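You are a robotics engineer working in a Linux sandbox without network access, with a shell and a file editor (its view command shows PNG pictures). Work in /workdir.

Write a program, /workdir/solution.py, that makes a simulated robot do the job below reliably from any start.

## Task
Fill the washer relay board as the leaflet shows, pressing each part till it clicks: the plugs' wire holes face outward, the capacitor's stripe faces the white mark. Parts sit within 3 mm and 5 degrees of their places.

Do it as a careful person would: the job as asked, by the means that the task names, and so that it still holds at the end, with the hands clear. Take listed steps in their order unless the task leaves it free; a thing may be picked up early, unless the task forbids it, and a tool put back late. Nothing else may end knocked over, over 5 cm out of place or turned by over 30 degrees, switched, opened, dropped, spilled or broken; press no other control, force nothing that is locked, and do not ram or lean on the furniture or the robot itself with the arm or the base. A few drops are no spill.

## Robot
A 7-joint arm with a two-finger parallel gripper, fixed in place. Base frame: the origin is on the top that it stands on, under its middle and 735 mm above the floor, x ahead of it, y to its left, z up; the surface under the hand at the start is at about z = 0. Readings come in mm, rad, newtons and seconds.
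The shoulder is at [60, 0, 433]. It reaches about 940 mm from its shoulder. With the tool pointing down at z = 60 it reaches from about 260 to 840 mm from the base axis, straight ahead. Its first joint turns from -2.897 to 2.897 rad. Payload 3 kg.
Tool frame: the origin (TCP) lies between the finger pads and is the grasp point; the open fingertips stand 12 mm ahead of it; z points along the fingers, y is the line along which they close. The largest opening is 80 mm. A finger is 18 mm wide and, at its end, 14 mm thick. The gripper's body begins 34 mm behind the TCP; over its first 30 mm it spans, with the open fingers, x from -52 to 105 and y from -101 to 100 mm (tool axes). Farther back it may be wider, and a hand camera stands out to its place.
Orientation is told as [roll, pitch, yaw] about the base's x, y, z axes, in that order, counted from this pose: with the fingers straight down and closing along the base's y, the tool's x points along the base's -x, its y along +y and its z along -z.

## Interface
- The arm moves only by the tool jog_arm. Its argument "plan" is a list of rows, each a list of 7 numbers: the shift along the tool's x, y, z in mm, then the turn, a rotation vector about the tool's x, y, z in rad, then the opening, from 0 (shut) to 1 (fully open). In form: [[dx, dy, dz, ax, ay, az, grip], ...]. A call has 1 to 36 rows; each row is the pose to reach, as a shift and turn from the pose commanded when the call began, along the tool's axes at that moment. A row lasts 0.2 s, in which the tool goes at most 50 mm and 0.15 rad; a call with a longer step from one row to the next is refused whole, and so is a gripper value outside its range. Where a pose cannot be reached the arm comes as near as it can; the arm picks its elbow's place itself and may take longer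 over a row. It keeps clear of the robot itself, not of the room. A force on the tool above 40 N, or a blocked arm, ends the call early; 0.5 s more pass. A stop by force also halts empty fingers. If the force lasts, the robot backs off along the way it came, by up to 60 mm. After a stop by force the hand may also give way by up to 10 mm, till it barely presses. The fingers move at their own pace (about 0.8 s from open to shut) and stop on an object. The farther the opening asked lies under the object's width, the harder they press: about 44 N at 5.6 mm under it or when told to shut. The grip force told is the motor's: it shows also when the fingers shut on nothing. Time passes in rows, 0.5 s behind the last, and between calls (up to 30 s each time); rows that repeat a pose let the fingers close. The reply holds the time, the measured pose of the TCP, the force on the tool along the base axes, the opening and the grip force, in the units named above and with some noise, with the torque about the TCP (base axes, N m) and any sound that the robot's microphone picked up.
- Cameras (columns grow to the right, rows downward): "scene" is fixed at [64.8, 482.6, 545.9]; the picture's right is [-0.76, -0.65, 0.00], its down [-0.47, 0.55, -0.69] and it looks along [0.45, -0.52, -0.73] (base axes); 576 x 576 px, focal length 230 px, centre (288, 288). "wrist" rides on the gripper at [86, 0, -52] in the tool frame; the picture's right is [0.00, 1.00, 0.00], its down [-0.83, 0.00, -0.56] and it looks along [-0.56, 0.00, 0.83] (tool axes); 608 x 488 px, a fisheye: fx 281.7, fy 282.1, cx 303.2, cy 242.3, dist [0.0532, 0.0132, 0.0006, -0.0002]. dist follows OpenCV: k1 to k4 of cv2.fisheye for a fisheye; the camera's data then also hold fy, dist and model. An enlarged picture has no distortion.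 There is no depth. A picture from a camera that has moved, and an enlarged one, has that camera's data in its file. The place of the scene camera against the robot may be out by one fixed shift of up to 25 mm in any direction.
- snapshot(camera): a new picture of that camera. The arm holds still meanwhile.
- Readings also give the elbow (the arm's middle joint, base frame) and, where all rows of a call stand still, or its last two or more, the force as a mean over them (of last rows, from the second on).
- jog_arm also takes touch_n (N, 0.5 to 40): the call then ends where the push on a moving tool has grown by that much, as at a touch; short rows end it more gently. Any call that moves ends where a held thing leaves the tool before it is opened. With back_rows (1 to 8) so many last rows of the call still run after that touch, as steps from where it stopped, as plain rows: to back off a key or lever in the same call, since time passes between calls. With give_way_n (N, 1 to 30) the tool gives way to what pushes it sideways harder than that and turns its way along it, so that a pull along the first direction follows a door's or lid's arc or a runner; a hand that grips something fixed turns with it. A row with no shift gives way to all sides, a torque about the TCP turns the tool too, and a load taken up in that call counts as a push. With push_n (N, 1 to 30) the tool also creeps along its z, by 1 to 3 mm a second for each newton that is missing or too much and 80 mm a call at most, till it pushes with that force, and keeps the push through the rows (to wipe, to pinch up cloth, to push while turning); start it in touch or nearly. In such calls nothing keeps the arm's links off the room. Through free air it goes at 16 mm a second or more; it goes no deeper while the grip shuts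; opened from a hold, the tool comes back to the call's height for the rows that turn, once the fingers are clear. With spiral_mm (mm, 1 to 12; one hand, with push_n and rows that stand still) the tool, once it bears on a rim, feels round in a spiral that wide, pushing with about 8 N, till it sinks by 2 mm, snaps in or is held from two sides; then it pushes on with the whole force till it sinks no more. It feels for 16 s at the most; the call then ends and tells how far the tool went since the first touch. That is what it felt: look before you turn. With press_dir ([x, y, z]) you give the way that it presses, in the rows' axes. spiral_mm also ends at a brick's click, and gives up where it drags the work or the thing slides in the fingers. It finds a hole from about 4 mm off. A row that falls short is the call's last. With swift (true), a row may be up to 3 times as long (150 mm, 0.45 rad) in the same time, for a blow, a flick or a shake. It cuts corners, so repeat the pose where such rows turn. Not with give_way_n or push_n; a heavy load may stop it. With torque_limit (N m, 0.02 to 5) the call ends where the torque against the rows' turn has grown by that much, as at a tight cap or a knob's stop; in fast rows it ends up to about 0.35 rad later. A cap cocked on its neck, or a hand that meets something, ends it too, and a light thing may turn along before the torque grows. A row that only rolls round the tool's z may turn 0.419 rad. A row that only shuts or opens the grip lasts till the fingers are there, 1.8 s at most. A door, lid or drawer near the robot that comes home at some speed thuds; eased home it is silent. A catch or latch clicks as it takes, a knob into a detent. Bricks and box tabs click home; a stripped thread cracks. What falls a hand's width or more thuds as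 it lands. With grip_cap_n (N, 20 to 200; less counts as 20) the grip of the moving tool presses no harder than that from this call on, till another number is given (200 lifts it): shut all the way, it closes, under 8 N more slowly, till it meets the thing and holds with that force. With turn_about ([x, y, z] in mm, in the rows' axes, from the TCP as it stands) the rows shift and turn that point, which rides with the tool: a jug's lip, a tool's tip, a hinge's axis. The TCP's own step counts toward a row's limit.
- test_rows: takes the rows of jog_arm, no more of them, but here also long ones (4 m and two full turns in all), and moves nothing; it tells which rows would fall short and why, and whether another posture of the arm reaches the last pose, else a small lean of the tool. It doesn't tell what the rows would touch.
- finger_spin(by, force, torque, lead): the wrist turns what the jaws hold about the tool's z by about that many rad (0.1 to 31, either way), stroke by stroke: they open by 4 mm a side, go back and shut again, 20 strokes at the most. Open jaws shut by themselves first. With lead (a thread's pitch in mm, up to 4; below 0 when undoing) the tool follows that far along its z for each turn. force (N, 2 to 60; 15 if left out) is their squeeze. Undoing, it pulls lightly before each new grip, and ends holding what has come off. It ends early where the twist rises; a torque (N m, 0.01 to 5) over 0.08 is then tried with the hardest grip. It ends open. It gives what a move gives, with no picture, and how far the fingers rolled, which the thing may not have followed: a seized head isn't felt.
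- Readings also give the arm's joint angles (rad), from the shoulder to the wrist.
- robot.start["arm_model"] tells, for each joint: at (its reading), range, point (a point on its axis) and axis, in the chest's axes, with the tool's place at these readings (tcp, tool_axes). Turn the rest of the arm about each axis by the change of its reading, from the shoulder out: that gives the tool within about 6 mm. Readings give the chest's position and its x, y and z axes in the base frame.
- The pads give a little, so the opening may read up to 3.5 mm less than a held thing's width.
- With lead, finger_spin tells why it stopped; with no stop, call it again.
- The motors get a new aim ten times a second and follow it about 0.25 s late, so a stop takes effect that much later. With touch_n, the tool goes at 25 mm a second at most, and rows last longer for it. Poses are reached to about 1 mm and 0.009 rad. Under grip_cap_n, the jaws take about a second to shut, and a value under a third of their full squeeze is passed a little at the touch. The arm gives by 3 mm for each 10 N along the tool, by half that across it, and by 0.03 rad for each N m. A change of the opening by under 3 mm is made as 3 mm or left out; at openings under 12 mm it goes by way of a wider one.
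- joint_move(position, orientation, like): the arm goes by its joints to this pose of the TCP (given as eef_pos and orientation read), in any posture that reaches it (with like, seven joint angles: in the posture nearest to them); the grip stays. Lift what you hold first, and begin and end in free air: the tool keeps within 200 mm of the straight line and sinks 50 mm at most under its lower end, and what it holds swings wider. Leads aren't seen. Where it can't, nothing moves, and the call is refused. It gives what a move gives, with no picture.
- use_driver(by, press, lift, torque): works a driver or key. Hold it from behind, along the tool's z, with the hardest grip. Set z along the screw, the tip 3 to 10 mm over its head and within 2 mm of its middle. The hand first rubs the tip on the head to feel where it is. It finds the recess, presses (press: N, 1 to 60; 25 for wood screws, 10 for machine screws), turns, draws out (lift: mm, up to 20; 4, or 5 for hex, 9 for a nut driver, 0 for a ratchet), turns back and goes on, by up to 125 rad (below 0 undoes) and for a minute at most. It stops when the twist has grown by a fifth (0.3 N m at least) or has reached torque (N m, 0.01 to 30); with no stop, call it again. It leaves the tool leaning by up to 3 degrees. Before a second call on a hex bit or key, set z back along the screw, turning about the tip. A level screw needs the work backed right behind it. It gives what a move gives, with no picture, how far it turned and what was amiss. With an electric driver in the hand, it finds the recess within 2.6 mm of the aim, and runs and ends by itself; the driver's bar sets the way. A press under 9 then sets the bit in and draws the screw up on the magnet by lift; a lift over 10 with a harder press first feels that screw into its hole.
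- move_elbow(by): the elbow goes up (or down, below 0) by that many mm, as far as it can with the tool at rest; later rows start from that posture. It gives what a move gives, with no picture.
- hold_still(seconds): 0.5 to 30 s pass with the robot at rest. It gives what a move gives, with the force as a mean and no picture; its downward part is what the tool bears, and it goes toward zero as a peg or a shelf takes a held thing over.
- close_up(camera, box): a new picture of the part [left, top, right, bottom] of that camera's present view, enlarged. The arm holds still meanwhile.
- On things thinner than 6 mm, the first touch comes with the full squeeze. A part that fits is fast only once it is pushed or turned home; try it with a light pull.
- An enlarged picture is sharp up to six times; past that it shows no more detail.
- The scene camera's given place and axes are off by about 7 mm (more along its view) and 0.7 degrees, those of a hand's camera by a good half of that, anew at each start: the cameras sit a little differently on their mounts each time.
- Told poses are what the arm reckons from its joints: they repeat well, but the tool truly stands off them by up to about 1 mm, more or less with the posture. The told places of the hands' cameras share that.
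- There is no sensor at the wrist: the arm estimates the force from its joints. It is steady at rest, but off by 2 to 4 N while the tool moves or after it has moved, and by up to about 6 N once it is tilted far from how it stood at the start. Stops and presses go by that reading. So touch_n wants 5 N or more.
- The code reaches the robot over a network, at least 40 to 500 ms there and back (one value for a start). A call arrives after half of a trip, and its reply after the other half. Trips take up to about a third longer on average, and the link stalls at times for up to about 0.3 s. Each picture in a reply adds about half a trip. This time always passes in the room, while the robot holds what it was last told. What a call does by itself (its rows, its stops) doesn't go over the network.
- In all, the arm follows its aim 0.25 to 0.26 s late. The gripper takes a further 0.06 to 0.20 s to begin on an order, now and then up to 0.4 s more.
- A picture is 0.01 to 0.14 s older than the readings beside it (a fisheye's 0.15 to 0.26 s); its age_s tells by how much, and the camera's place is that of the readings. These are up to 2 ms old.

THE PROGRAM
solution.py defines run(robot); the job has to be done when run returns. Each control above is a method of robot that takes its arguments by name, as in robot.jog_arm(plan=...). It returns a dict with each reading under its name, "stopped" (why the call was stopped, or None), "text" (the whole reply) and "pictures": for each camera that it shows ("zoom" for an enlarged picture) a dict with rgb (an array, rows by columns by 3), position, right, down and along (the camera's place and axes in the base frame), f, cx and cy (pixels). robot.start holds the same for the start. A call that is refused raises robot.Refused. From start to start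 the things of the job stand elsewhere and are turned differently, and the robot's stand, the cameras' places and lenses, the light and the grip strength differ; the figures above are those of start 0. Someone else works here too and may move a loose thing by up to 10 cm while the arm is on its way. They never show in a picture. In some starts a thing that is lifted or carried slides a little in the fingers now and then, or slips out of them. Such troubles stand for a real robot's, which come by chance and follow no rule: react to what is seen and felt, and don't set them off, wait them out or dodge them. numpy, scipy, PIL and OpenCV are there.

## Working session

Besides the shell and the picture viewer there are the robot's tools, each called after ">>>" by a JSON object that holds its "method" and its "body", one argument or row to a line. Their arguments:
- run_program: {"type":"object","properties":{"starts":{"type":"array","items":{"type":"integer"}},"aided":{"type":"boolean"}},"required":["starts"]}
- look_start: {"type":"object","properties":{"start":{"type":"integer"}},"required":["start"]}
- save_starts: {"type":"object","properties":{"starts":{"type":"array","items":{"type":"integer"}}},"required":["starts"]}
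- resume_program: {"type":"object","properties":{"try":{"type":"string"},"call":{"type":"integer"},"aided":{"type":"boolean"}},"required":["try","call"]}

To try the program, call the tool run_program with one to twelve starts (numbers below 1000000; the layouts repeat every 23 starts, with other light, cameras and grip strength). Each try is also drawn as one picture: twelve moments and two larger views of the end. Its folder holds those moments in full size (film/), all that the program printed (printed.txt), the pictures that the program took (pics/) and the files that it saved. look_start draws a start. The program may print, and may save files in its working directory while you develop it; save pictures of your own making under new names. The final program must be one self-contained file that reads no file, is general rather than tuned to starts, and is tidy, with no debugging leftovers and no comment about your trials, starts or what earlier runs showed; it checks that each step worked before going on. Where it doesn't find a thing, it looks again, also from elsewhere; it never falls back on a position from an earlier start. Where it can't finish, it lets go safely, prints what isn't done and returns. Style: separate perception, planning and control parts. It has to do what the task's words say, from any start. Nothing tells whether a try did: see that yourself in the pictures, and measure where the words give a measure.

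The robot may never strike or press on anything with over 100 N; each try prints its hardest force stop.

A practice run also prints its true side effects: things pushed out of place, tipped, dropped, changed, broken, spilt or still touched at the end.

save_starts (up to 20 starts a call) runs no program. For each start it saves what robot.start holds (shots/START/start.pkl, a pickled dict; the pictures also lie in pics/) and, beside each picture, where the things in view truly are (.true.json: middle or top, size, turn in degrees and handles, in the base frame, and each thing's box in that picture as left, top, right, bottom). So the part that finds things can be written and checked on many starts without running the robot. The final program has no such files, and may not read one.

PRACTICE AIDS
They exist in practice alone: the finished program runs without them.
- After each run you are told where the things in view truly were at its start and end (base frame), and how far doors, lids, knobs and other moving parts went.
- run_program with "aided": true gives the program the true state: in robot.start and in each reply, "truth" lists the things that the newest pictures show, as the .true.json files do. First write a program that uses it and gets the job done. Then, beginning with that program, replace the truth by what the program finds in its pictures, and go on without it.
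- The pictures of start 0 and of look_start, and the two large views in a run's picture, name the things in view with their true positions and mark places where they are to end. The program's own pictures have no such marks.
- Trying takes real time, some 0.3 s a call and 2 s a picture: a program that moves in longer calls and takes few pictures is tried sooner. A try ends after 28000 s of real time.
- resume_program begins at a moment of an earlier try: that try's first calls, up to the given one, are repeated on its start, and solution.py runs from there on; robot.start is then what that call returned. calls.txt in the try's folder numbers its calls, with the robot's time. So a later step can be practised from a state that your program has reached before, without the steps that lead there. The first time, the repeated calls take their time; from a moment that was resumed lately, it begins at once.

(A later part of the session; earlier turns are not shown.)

```bash
cd /workdir; mkdir -p dev; cat > dev/base.py <<'E'
import numpy as np, cv2, pickle
from scipy.spatial.transform import Rotation as Rot
R0=np.diag([-1.,1,-1])
def ori2R(o): return Rot.from_euler('xyz',o).as_matrix()@R0
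def R2ori(R): return Rot.from_matrix(R@R0.T).as_euler('xyz')
def look_pose(target,campos,up_hint):
    # tool pose that puts wrist cam at campos looking at target; picture's down toward up_hint
    a=np.array(target,float)-campos; a/=np.linalg.norm(a)
    d=np.array(up_hint,float); d-=a*(d@a); d/=np.linalg.norm(d)
    r=np.cross(d,a)
    C=np.c_[r,d,a]
    Ct=np.array([[0,1,0],[-.8268,0,-.5625],[-.5625,0,.8268]]).T
    R=C@Ct.T
    R=Rot.from_matrix(R).as_matrix()
    return np.array(campos)-R@np.array([86,0,-52.]),R
def brief(r): print(r['text'].replace('\n',' | '))
E
cat dev/base.py > solution.py; cat >> solution.py <<'E'
def run(robot):
    n=[0]
    def jm(p,R):
        try:
            r=robot.joint_move(position=[float(x) for x in p],orientation=[float(x) for x in R2ori(R)]); brief(r); return r
        except robot.Refused as e: print('REF',e)
    def cu(cam,box):
        r=robot.close_up(camera=cam,box=box); brief(r); z=r['pictures']['zoom']; print({k:(v if k!='rgb' else v.shape) for k,v in z.items()})
    # leaflet at (503,-165) yaw -97
    p,R=look_pose([503,-165,140],np.array([250,-135,330.]),[0,0,1])
    jm(p,R)
    r=robot.snapshot(camera='wrist'); brief(r)
    cu('wrist',[100,40,500,440])
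    cu('wrist',[110,80,310,280])
    cu('wrist',[300,80,500,280])
    cu('wrist',[110,230,310,430])
    cu('wrist',[300,230,500,430])
    p,R=look_pose([230,185,22],np.array([230,185,260.]),[1,0,0])
    jm(p,R)
    r=robot.snapshot(camera='wrist'); brief(r)
    cu('wrist',[170,110,440,380])
    cu('wrist',[180,160,320,320])
    cu('wrist',[290,160,430,320])
    p,R=look_pose([240,-50,15],np.array([240,-50,260.]),[1,0,0])
    jm(p,R)
    r=robot.snapshot(camera='wrist'); brief(r)
    cu('wrist',[170,110,440,380])
    p,R=look_pose([240,430,15],np.array([240,430,260.]),[1,0,0])
    jm(p,R)
    r=robot.snapshot(camera='wrist'); brief(r)
    cu('wrist',[170,110,440,380])
    r=robot.snapshot(camera='scene'); brief(r)
E
```

```text
(no output)
```

>>> {"method": "run_program", "body": {
  "starts": [22],
  "aided": true
}}

```text
start 22: the program ran to its end; ended at 12 s after 19 calls; force stops 0; side effects: none; picture: runs/004_start22/film.png
truly, at the start (base frame, mm): small transformer middle [250.0, 449.0, 22.0], turned 157.0 degrees; can capacitor middle [244.0, -3.0, 18.0], turned -18.0 degrees; heat sink middle [198.0, 410.0, 22.0], turned 0.0 degrees; heater relay middle [260.0, -105.0, 20.0], turned 0.0 degrees; cube relay middle [303.0, 499.0, 17.0], turned -79.0 degrees; cube relay middle [253.0, 513.0, 17.0], turned 81.0 degrees; cube relay middle [291.0, -56.0, 17.0], turned 68.0 degrees; round buzzer middle [198.0, 345.0, 17.0], turned 90.0 degrees; fuse carrier middle [194.0, -86.0, 15.0], turned -104.0 degrees; red terminal plug middle [218.0, -134.0, 16.0], turned 67.0 degrees; white terminal plug middle [213.0, 519.0, 16.0], turned -107.0 degrees; blue terminal plug middle [168.0, 53.0, 16.0], turned -148.0 degrees; relay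 board leaflet middle [503.0, -165.0, 133.0], turned -97.0 degrees; washer relay board middle [230.0, 185.0, 22.0], turned -90.0 degrees; relay fixture plate middle [230.0, 185.0, 13.0], turned -90.0 degrees
truly, at the end (base frame, mm): small transformer middle [250.0, 449.0, 22.0], turned 157.0 degrees; can capacitor middle [244.0, -3.0, 18.0], turned -18.0 degrees; heat sink middle [198.0, 410.0, 22.0], turned 0.0 degrees; heater relay middle [260.0, -105.0, 20.0], turned 0.0 degrees; cube relay middle [303.0, 499.0, 17.0], turned -79.0 degrees; cube relay middle [253.0, 513.0, 17.0], turned 81.0 degrees; cube relay middle [291.0, -56.0, 17.0], turned 68.0 degrees; round buzzer middle [198.0, 345.0, 17.0], turned 90.0 degrees; fuse carrier middle [194.0, -86.0, 15.0], turned -104.0 degrees; red terminal plug middle [218.0, -134.0, 16.0], turned 67.0 degrees; white terminal plug middle [213.0, 519.0, 16.0], turned -107.0 degrees; blue terminal plug middle [168.0, 53.0, 16.0], turned -148.0 degrees; blue t-shirt middle [276.0, 667.0, 46.0], its own corners (two of the hem, then the upper outer ends) [[319.0, 765.0, 2.0], [300.0, 733.0, 2.0], [236.0, 764.0, 31.0], [250.0, 763.0, 4.0]], the middle of its top edge [255.0, 608.0, 79.0], 12% lying open; washer relay board middle [230.0, 185.0, 22.0], turned -90.0 degrees; relay fixture plate middle [230.0, 185.0, 13.0], turned -90.0 degrees
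_force: 0.0 | joint angles: [0.127, 0.143, 0.429, 2.742, 0.346, 0.815, 0.265] | elbow: [174.0, 49.0, 735.0] | chest position: [-0.0, 0.0, 432.8] | chest axes: [[1.0, 0.0, 0.0], [0.0, 1.0, 0.0], [0.0, 0.0, 1.0]]
taken
1.96 times; it has an f, cx and cy of its own
{'position': array([229.8, 185.7, 260.1]), 'right': array([ 0.0037,  1.    , -0.001 ]), 'down': array([ 1.    , -0.0037,  0.0019]), 'along': array([ 0.0019, -0.001 , -1.    ]), 'f': 551.6, 'cx': 299.3, 'cy': 296.8, 'age_s': 0.247, 'rgb': (608, 608, 3)}
3.52 times; it has an f, cx and cy of its own
{'position': array([229.8, 185.7, 260.1]), 'right': array([ 3.9e-03,  1.0e+00, -7.0e-04]), 'down': array([ 1.    , -0.0039,  0.0019]), 'along': array([ 1.9e-03, -7.0e-04, -1.0e+00]), 'f': 990.5, 'cx': 508.3, 'cy': 313.1, 'age_s': 0.246, 'rgb': (608, 608, 3)}
3.51 times; it has an f, cx and cy of its own
{'position': array([229.8, 185.6, 260.1]), 'right': array([ 4.e-03,  1.e+00, -6.e-04]), 'down': array([ 1.    , -0.004 ,  0.0019]), 'along': array([ 1.9e-03, -6.0e-04, -1.0e+00]), 'f': 987.6, 'cx': 85.8, 'cy': 313.1, 'age_s': 0.256, 'rgb': (608, 608, 3)}
t: 8.9 | eef_pos: [281.6, -50.7, 168.4] | orientation: [0.004, 0.6, -0.002] | force: [0.0, -0.6, -0.7] | torque: [-0.08, 0.17, 0.04] | gripper_width: 80.0 | grasp_force: 0.1 | joint angles: [-0.204, 0.059, 0.03, 2.85, -0.127, 0.831, -0.054] | elbow: [160.0, -18.0, 743.8] | chest position: [-0.0, -0.1, 432.8] | chest axes: [[1.0, -0.0001, 0.0], [0.0001, 1.0, 0.0], [0.0, 0.0, 1.0]]
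taken
1.96 times; it has an f, cx and cy of its own
{'position': array([239.9, -50.1, 260. ]), 'right': array([2.8e-03, 1.0e+00, 3.0e-04]), 'down': array([ 1.    , -0.0028, -0.0024]), 'along': array([-2.4e-03,  3.0e-04, -1.0e+00]), 'f': 551.6, 'cx': 299.3, 'cy': 296.8, 'age_s': 0.246, 'rgb': (608, 608, 3)}
t: 11.8 | eef_pos: [282.4, 429.3, 169.2] | orientation: [0.0, 0.597, -0.003] | force: [-0.7, 0.2, -0.6] | torque: [0.01, -0.1, 0.09] | gripper_width: 80.0 | grasp_force: 0.1 | joint angles: [0.56, 0.496, 0.391, 2.187, 0.377, 0.894, 0.649] | elbow: [226.9, 142.1, 675.0] | chest position: [-0.0, 0.0, 432.8] | chest axes: [[1.0, 0.0, 0.0], [0.0, 1.0, 0.0], [0.0, 0.0, 1.0]]
taken
1.96 times; it has an f, cx and cy of its own
{'position': array([240.3, 429.8, 260.3]), 'right': array([ 3.2e-03,  1.0e+00, -5.0e-04]), 'down': array([ 1.    , -0.0032,  0.001 ]), 'along': array([ 9.e-04, -5.e-04, -1.e+00]), 'f': 551.6, 'cx': 299.3, 'cy': 296.8, 'age_s': 0.246, 'rgb': (608, 608, 3)}
taken
```

```bash
cd /workdir; ls runs/004_start22 runs/004_start22/pics; cat runs/004_start22/calls.txt | cut -c1-200; head -c 1500 runs/004_start22/printed.txt
```

```text
runs/004_start22:
calls.txt
film
film.png
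pics
printed.txt
solution.py

runs/004_start22/pics:
000_scene.json
000_scene.png
000_wrist.json
000_wrist.png
002_wrist.json
002_wrist.png
003_zoom.json
003_zoom.png
004_zoom.json
004_zoom.png
005_zoom.json
005_zoom.png
006_zoom.json
006_zoom.png
007_zoom.json
007_zoom.png
010_wrist.json
010_wrist.png
011_zoom.json
011_zoom.png
012_zoom.json
012_zoom.png
013_zoom.json
013_zoom.png
015_wrist.json
015_wrist.png
016_zoom.json
016_zoom.png
018_wrist.json
018_wrist.png
019_zoom.json
019_zoom.png
020_scene.json
020_scene.png
1 3.2 s joint_move
2 3.3 s snapshot
3 3.4 s close_up
4 3.5 s close_up
5 3.6 s close_up
6 3.7 s close_up
7 3.8 s close_up
8 7.0 s joint_move
9 7.1 s snapshot
10 7.2 s close_up
11 7.3 s close_up
12 7.4 s close_up
13 8.9 s joint_move
14 9.0 s snapshot
15 9.1 s close_up
16 11.8 s joint_move
17 11.8 s snapshot
18 11.9 s close_up
19 12.0 s snapshot
t: 3.2 | eef_pos: [347.6, -146.5, 308.9] | orientation: [0.004, -0.335, -0.121] | force: [0.2, 1.8, 0.2] | torque: [-0.17, -0.01, -0.16] | gripper_width: 80.0 | grasp_force: 0.1 | joint angles: [-1.349, -1.063, 1.075, 3.009, 1.372, 1.005, -1.274] | elbow: [74.0, 267.0, 620.8] | chest position: [-0.0, 0.0, 432.8] | chest axes: [[1.0, -0.0001, 0.0], [0.0001, 1.0, 0.0], [0.0, 0.0, 1.0]]
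taken
1.09 times; it has an f, cx and cy of its own
{'position': array([ 249.7, -134.8,  329.4]), 'right': array([0.1174, 0.9931, 0.0026]), 'down': array([ 0.5912, -0.072 ,  0.8034]), 'along': array([ 0.798 , -0.0927, -0.5955]), 'f': 307.3, 'cx': 310.5, 'cy': 308.7, 'age_s': 0.237, 'rgb': (608, 608, 3)}
2.38 times; it has an f, cx and cy of its own
{'position': array([ 249.7, -134.8,  329.4]), 'right': array([0.1175, 0.9931, 0.0025]), 'down': array([ 0.5913, -0.072 ,  0.8033]), 'along': array([ 0.7979, -0.0929, -0.5956]), 'f': 669.1, 'cx': 589.9, 'cy': 499.6, 'age_s': 0.247, 'rgb': (608, 608, 3)}
2.35 times; it has an f, cx and cy of its own
{'position': array([ 249.7, -134.8,  329.5]), 'right': array([0.1176, 0.9931, 0.0025]), 'down': array([ 0.5914, -0.0721,  0.8032]), 'along': array([ 0.7978, -0.093 , -0.5957]), 'f': 663.2, 'cx': 8.1, 'cy': 499.2, 'age_s': 0.246, 'rgb': (608, 608, 3)}
2.28 times; it has an f, cx and cy of its own
{'position': array([ 249.7, -134.8,  329.5]), 'right': array([0.1176, 0.9931, 0.0025]), 'down': array([ 0.5914, -0.0721,  0.8032]), 'along': array([ 0.7978, -0.0929, 
```

View /workdir/runs/004_start22/film.png

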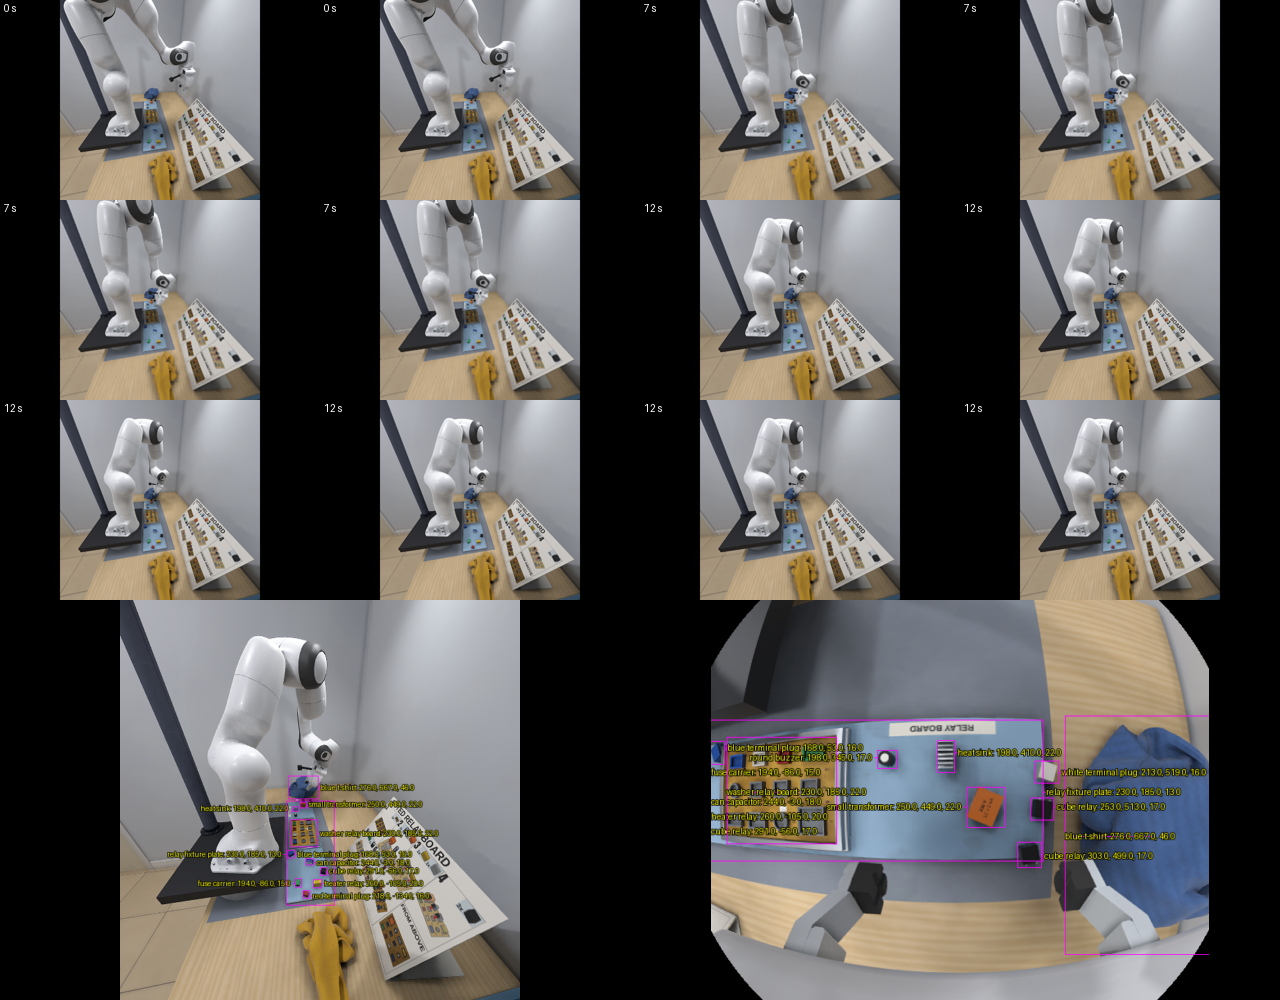

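```bash
cd /workdir; cat > dev/mont.py <<'E'
import sys,cv2,numpy as np
# usage: mont.py out cols rot files...
out=sys.argv[1]; cols=int(sys.argv[2]); rot=int(sys.argv[3]); ims=[cv2.imread(f) for f in sys.argv[4:]]
ims=[np.ascontiguousarray(np.rot90(i,rot)) for i in ims]
h=max(i.shape[0] for i in ims); w=max(i.shape[1] for i in ims)
rows=(len(ims)+cols-1)//cols
M=np.zeros((rows*h,cols*w,3),np.uint8)
for k,i in enumerate(ims): M[k//cols*h:k//cols*h+i.shape[0],k%cols*w:k%cols*w+i.shape[1]]=i
cv2.imwrite(out,M)
E
P=runs/004_start22/pics; python3 dev/mont.py /tmp/a.png 2 2 $P/007_zoom.png $P/006_zoom.png $P/005_zoom.png $P/004_zoom.png;  python3 dev/mont.py /tmp/b.png 2 0 $P/012_zoom.png $P/013_zoom.png $P/016_zoom.png $P/019_zoom.png
```

```text
(no output)
```

View /tmp/a.png

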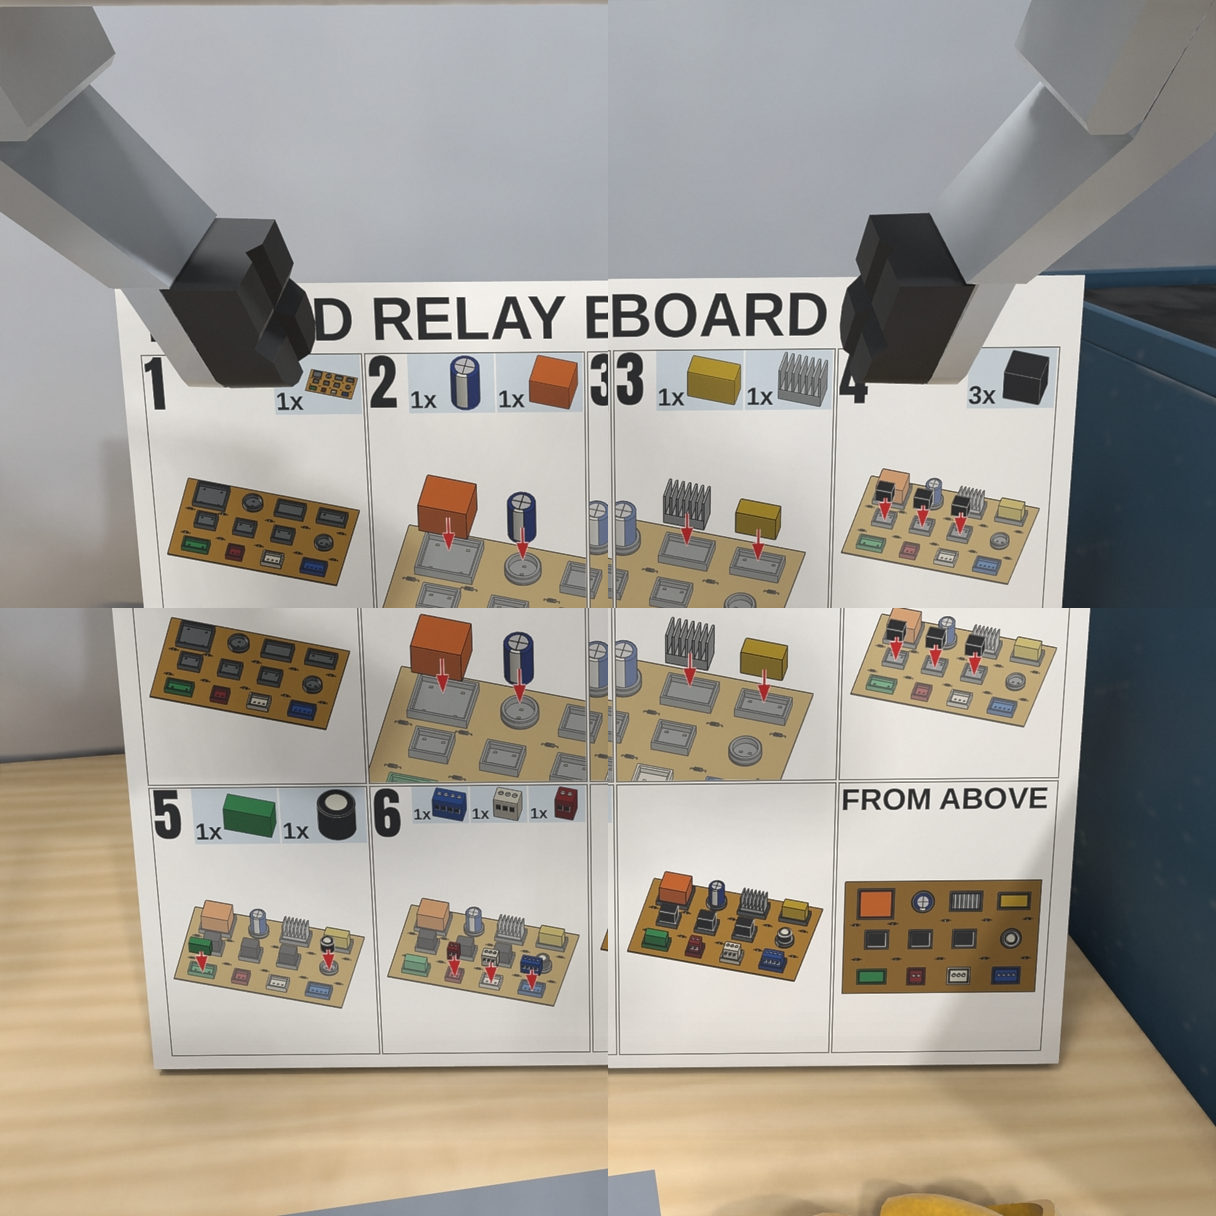

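View /tmp/b.png

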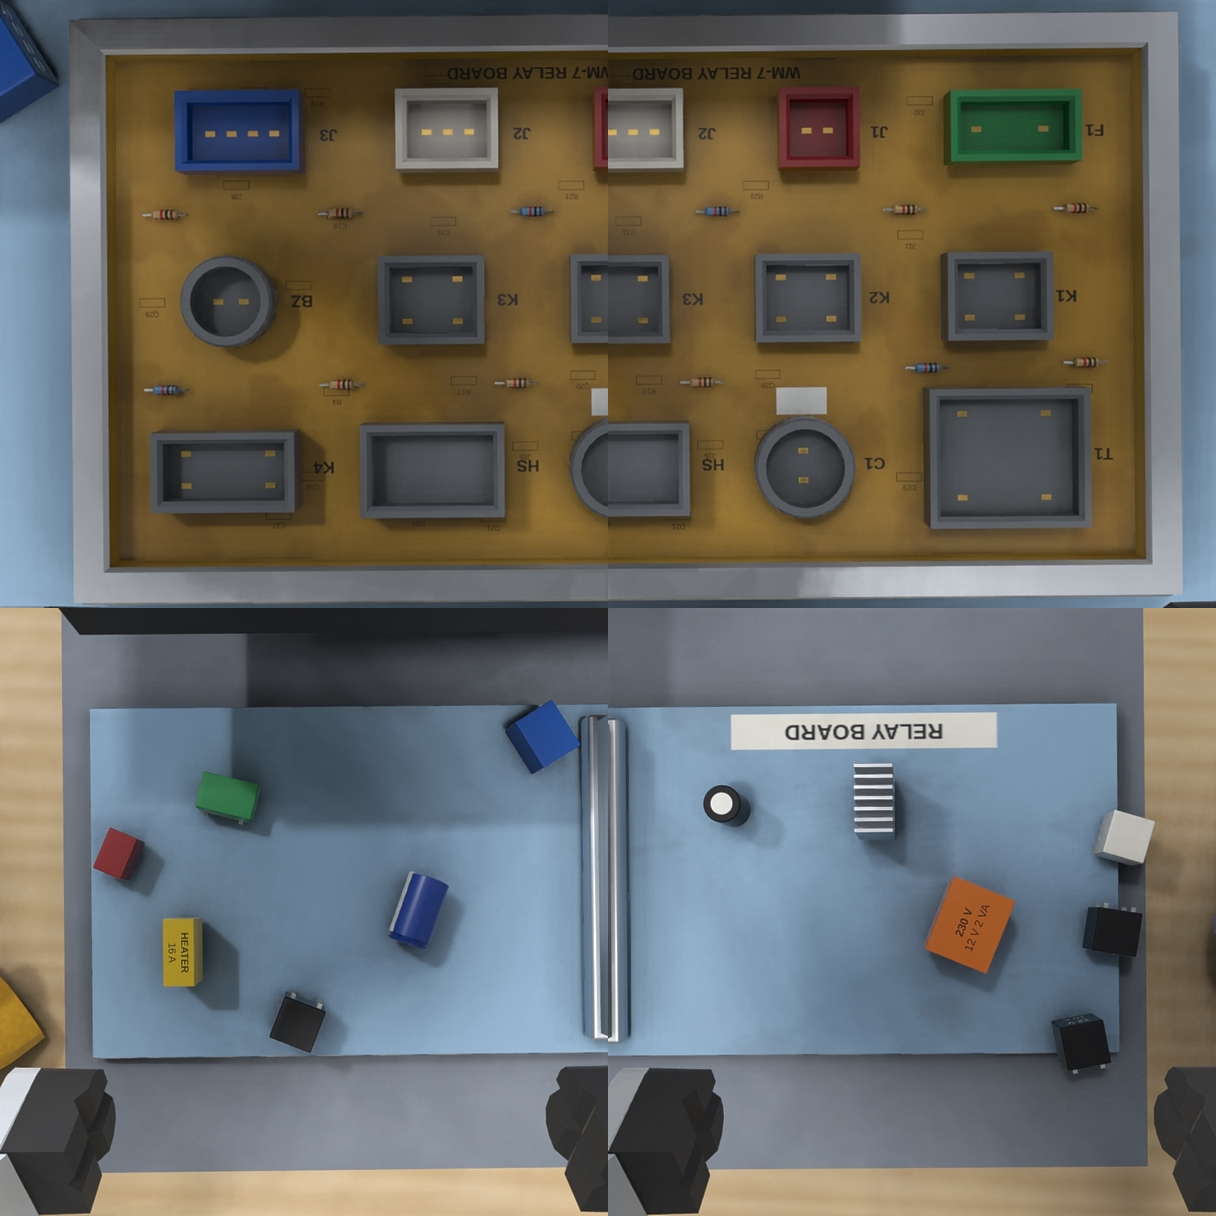

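```bash
cd /workdir; cat dev/base.py > solution.py; cat >> solution.py <<'E'
def run(robot):
    def jm(p,R):
        try:
            r=robot.joint_move(position=[float(x) for x in p],orientation=[float(x) for x in R2ori(R)]); print('jm',r['eef_pos'],r['orientation'],r['joint angles']); return r
        except robot.Refused as e: print('REF',e)
    def cu(cam,box):
        r=robot.close_up(camera=cam,box=[int(b) for b in box]); return r
    s=robot.start['pictures']['scene']
    def proj(c,P):
        d=np.array(P)-c['position']; z=d@c['along']; return np.array([c['cx']+c['f']*(d@c['right'])/z,c['cy']+c['f']*(d@c['down'])/z])
    P=s['position']+s['along']*380
    print(P,s['along'],s['right'],s['down'])
    y=s['along']; z=s['down']; x=np.cross(y,z)
    for R in (np.c_[x,y,z],np.c_[-x,-y,z],np.c_[y,-x,z],np.c_[-y,x,z]):
        R=Rot.from_matrix(R).as_matrix()
        jm(P+z*30+[0,0,40],R)
        u=proj(s,P+[0,0,40]-z*30)
        cu('scene',[u[0]-85,u[1]-85,u[0]+85,u[1]+85])
        u=proj(s,P+[0,0,40]+z*20)
        cu('scene',[u[0]-48,u[1]-48,u[0]+48,u[1]+48])
    jm([400,200,200],R0)
    r=robot.jog_arm(plan=[[0,0,0,0,0,0,0.3]]); print(r['text'], r.keys(), r['pictures'].keys())
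    cu('wrist',[203,250,403,450])
    r=robot.jog_arm(plan=[[0,0,0,0,0,0,0.]]); print(r['text'])
    cu('wrist',[203,250,403,450])
    print(robot.test_rows(plan=[[210,-200,160,0,0,0,0.]]))
E
```

```text
(no output)
```

>>> {"method": "run_program", "body": {
  "starts": [22]
}}

```text
start 22: the program ran to its end; ended at 25 s after 18 calls; force stops 0; side effects: none; picture: runs/005_start22/film.png
truly, at the start (base frame, mm): small transformer middle [250.0, 449.0, 22.0], turned 157.0 degrees; can capacitor middle [244.0, -3.0, 18.0], turned -18.0 degrees; heat sink middle [198.0, 410.0, 22.0], turned 0.0 degrees; heater relay middle [260.0, -105.0, 20.0], turned 0.0 degrees; cube relay middle [303.0, 499.0, 17.0], turned -79.0 degrees; cube relay middle [253.0, 513.0, 17.0], turned 81.0 degrees; cube relay middle [291.0, -56.0, 17.0], turned 68.0 degrees; round buzzer middle [198.0, 345.0, 17.0], turned 90.0 degrees; fuse carrier middle [194.0, -86.0, 15.0], turned -104.0 degrees; red terminal plug middle [218.0, -134.0, 16.0], turned 67.0 degrees; white terminal plug middle [213.0, 519.0, 16.0], turned -107.0 degrees; blue terminal plug middle [168.0, 53.0, 16.0], turned -148.0 degrees; relay board leaflet middle [503.0, -165.0, 133.0], turned -97.0 degrees; washer relay board middle [230.0, 185.0, 22.0], turned -90.0 degrees; relay fixture plate middle [230.0, 185.0, 13.0], turned -90.0 degrees
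truly, at the end (base frame, mm): small transformer middle [250.0, 449.0, 22.0], turned 157.0 degrees; can capacitor middle [244.0, -3.0, 18.0], turned -18.0 degrees; heat sink middle [198.0, 410.0, 22.0], turned 0.0 degrees; heater relay middle [260.0, -105.0, 20.0], turned 0.0 degrees; cube relay middle [303.0, 499.0, 17.0], turned -79.0 degrees; cube relay middle [253.0, 513.0, 17.0], turned 81.0 degrees; cube relay middle [291.0, -56.0, 17.0], turned 68.0 degrees; round buzzer middle [198.0, 345.0, 17.0], turned 90.0 degrees; fuse carrier middle [194.0, -86.0, 15.0], turned -104.0 degrees; red terminal plug middle [218.0, -134.0, 16.0], turned 67.0 degrees; blue terminal plug middle [168.0, 53.0, 16.0], turned -148.0 degrees; washer relay board middle [230.0, 185.0, 22.0], turned -90.0 degrees; relay fixture plate middle [230.0, 185.0, 13.0], turned -90.0 degrees; relay board leaflet middle [503.0, -165.0, 133.0], turned -97.0 degrees
[ 277.824 -143.132  371.828] [ 0.1398  0.8636 -0.4844] [ 0.9872 -0.1598  0.    ] [-0.0774 -0.4782 -0.8748]
jm [275.9, -157.6, 385.3] [-0.506, -0.002, -0.163] [0.36, -1.215, -0.614, 2.988, -1.045, 1.569, 0.485]
jm [275.1, -157.5, 385.4] [0.504, 0.002, 2.981] [0.574, -1.381, -0.749, 2.967, -1.15, 1.798, -2.56]
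jm [275.5, -157.6, 385.3] [-0.002, -0.506, -1.728] [-0.077, -1.047, -0.26, 3.033, -0.785, 1.232, 1.826]
jm [275.4, -158.0, 385.4] [0.002, 0.503, 1.407] [0.609, -1.405, -0.768, 2.96, -1.164, 1.836, -0.972]
jm [400.1, 199.9, 200.2] [0.002, 0.0, 0.0] [0.614, 0.066, -0.08, 2.744, 0.019, 0.332, 0.517]
t: 23.7
eef_pos: [400.0, 199.9, 199.8]
orientation: [0.002, 0.0, 0.0]
force: [0.3, 0.1, -0.3]
mean force: [0.32, 0.05, -0.34]
torque: [-0.1, -0.13, -0.09]
gripper_width: 24.3
grasp_force: 0.0
joint angles: [0.614, 0.066, -0.079, 2.744, 0.019, 0.332, 0.518]
elbow: [148.1, 54.0, 743.0]
joints allow a turn about the tool's z of: [1.571, -4.189]
chest position: [-0.0, 0.0, 432.8]
chest axes: [[1.0, 0.0, 0.0], [0.0, 1.0, 0.0], [0.0, 0.0, 1.0]] dict_keys(['stopped', 'text', 't', 'eef_pos', 'orientation', 'force', 'mean force', 'torque', 'gripper_width', 'grasp_force', 'joint angles', 'elbow', "joints allow a turn about the tool's z of", 'chest position', 'chest axes', 'pictures']) dict_keys([])
t: 25.2
eef_pos: [400.0, 199.9, 199.8]
orientation: [0.002, 0.0, 0.0]
force: [0.4, 0.0, -0.3]
mean force: [0.3, 0.03, -0.31]
torque: [-0.09, -0.12, -0.09]
gripper_width: 0.0
grasp_force: 20.1
joint angles: [0.614, 0.066, -0.079, 2.744, 0.019, 0.332, 0.518]
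elbow: [148.1, 54.0, 743.0]
joints allow a turn about the tool's z of: [1.571, -4.189]
chest position: [-0.0, 0.0, 432.8]
chest axes: [[1.0, 0.0, 0.0], [0.0, 1.0, 0.0], [0.0, 0.0, 1.0]]
{'stopped': None, 'text': 'would fall short: row 1 (row 1: joint 4, 6 at its end (1 is at the shoulder); short by 115.0 mm and 0.0 rad; no clear posture reaches the last pose from here)', 'would fall short': 'row 1 (row 1: joint 4, 6 at its end (1 is at the shoulder); short by 115.0 mm and 0.0 rad; no clear posture reaches the last pose from here)', 'pictures': {}}
```

```bash
cd /workdir; P=runs/005_start22/pics; ls $P/*.png; python3 dev/mont.py /tmp/a.png 2 0 $(ls $P/*zoom.png | head -4);  python3 dev/mont.py /tmp/b.png 2 0 $(ls $P/*zoom.png | sed -n '5,6p;9,10p')
```

```text
runs/005_start22/pics/000_scene.png
runs/005_start22/pics/000_wrist.png
runs/005_start22/pics/002_zoom.png
runs/005_start22/pics/003_zoom.png
runs/005_start22/pics/006_zoom.png
runs/005_start22/pics/007_zoom.png
runs/005_start22/pics/010_zoom.png
runs/005_start22/pics/011_zoom.png
runs/005_start22/pics/013_zoom.png
runs/005_start22/pics/014_zoom.png
runs/005_start22/pics/018_zoom.png
runs/005_start22/pics/020_zoom.png
```

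View /tmp/a.png

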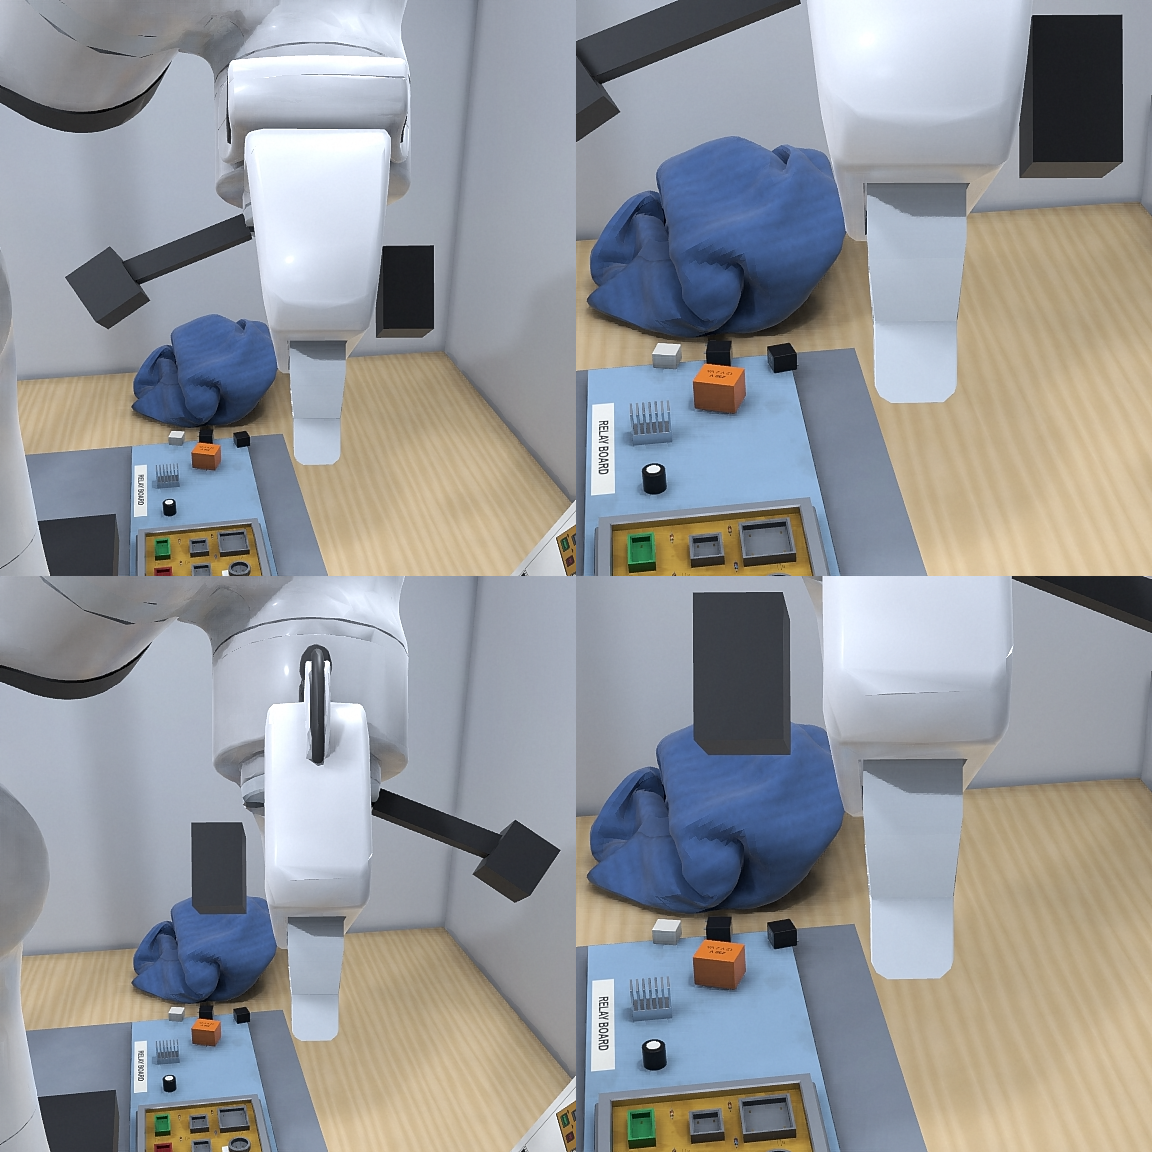

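View /tmp/b.png

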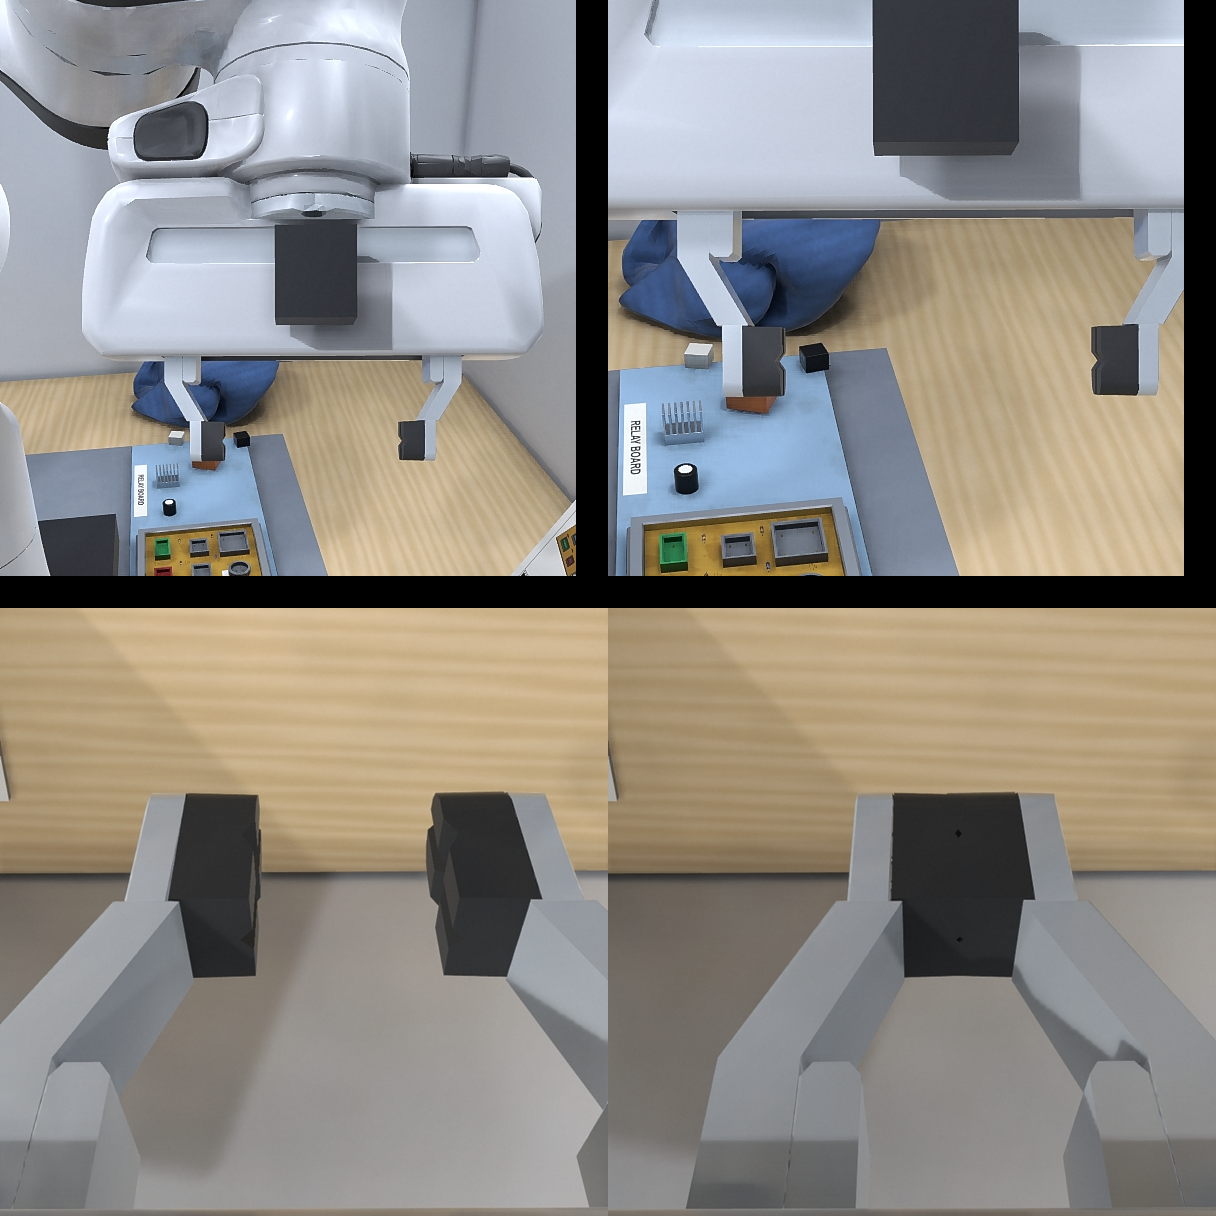

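```bash
cd /workdir; python3 dev/mont.py /tmp/a.png 3 0 $(for s in 12 2 20 18 21 10; do echo shots/$s/pics/000_scene.png; done); cat runs/005_start22/pics/003_zoom.json; echo; cat runs/005_start22/pics/002_zoom.json
```

```text
{"position": [224.7, -471.3, 555.9], "right": [0.9872, -0.1598, 0.0], "down": [-0.0774, -0.4782, -0.8748], "along": [0.1398, 0.8636, -0.4844], "f": 1416.3, "cx": 288.0, "cy": 348.0, "age_s": 0.095}
{"position": [224.7, -471.3, 555.9], "right": [0.9872, -0.1598, 0.0], "down": [-0.0774, -0.4782, -0.8748], "along": [0.1398, 0.8636, -0.4844], "f": 799.8, "cx": 288.0, "cy": 433.7, "age_s": 0.052}
```

View /tmp/a.png

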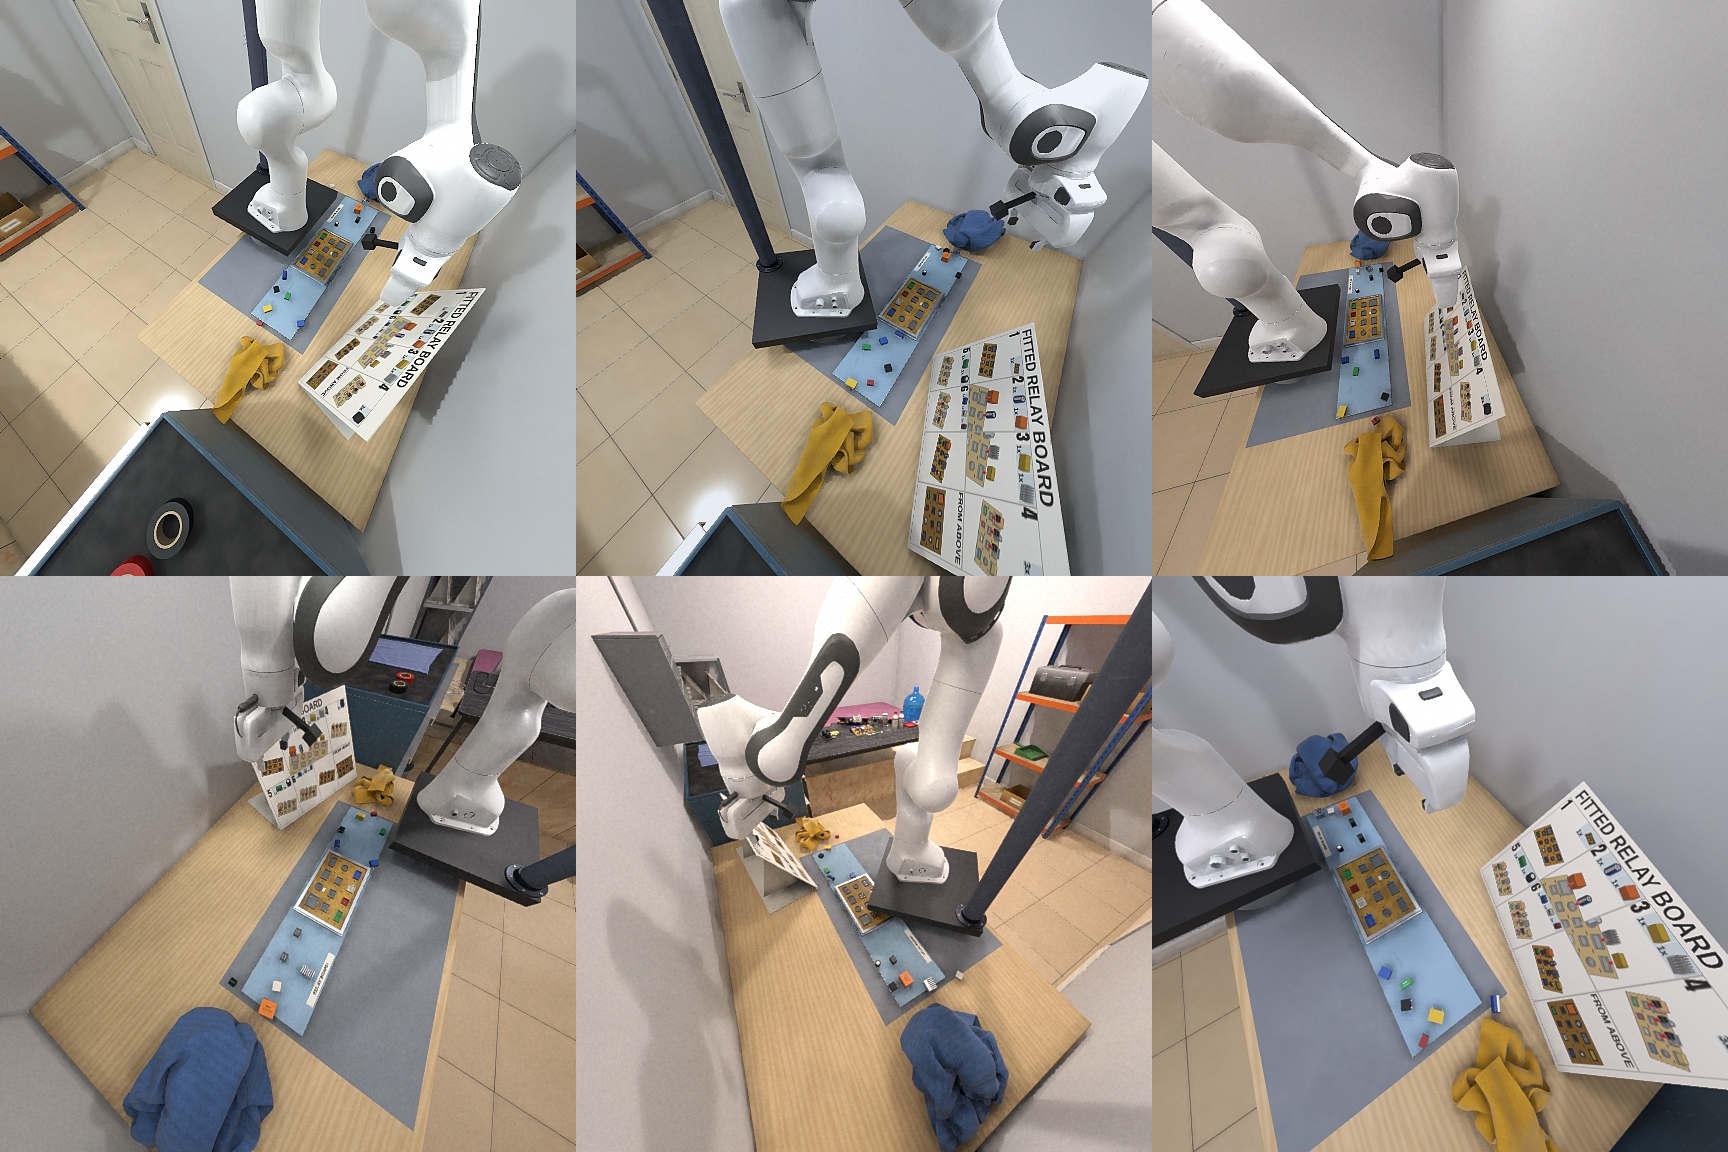

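```bash
cd /workdir; cat dev/base.py > solution.py; cat >> solution.py <<'E'
def run(robot):
    def jm(p,R):
        try:
            r=robot.joint_move(position=[float(x) for x in p],orientation=[float(x) for x in R2ori(R)]); print('jm',r['eef_pos'],r['orientation'],r['joint angles']); return r
        except robot.Refused as e: print('REF',e)
    def cu(cam,box):
        r=robot.close_up(camera=cam,box=[int(b) for b in box]); return r
    for cp,t,up in (([260,240,300.],[140,130,60],[-1,-1,0]),([330,40,280.],[140,130,60],[-1,0.3,0]),([100,380,280.],[100,130,60],[0,-1,0]),([330,0,330.],[100,0,60],[-1,0,0]),([200,-300,300.],[60,-100,60],[-0.5,1,0])):
        p,R=look_pose(t,np.array(cp),up)
        r=jm(p,R)
        if r is None:
            p,R=look_pose(t,np.array(cp),-np.array(up)); r=jm(p,R)
        cu('wrist',[100,40,500,440])
    r=jm([330,250,150],R0)
    p0=np.array(r['eef_pos']); 
    b=np.array([173,152.]); ex=np.array([1,-1])/2**.5; ey=np.array([1,1])/2**.5
    for yaw in (np.pi/4,-3*np.pi/4,-np.pi/4,3*np.pi/4):
        print('yaw',yaw)
        for v in (-40,0,40):
            for u in (-70,-22,22,70):
                q=b+ex*u+ey*v
                d=R0.T@(np.r_[q,42]-p0); rv=Rot.from_matrix(R0.T@ori2R([0,0,yaw])).as_rotvec()
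                t=robot.test_rows(plan=[[*map(float,d),*map(float,rv),0.3]])
                print(u,v,q.round(),t['text'])
E
```

```text
(no output)
```

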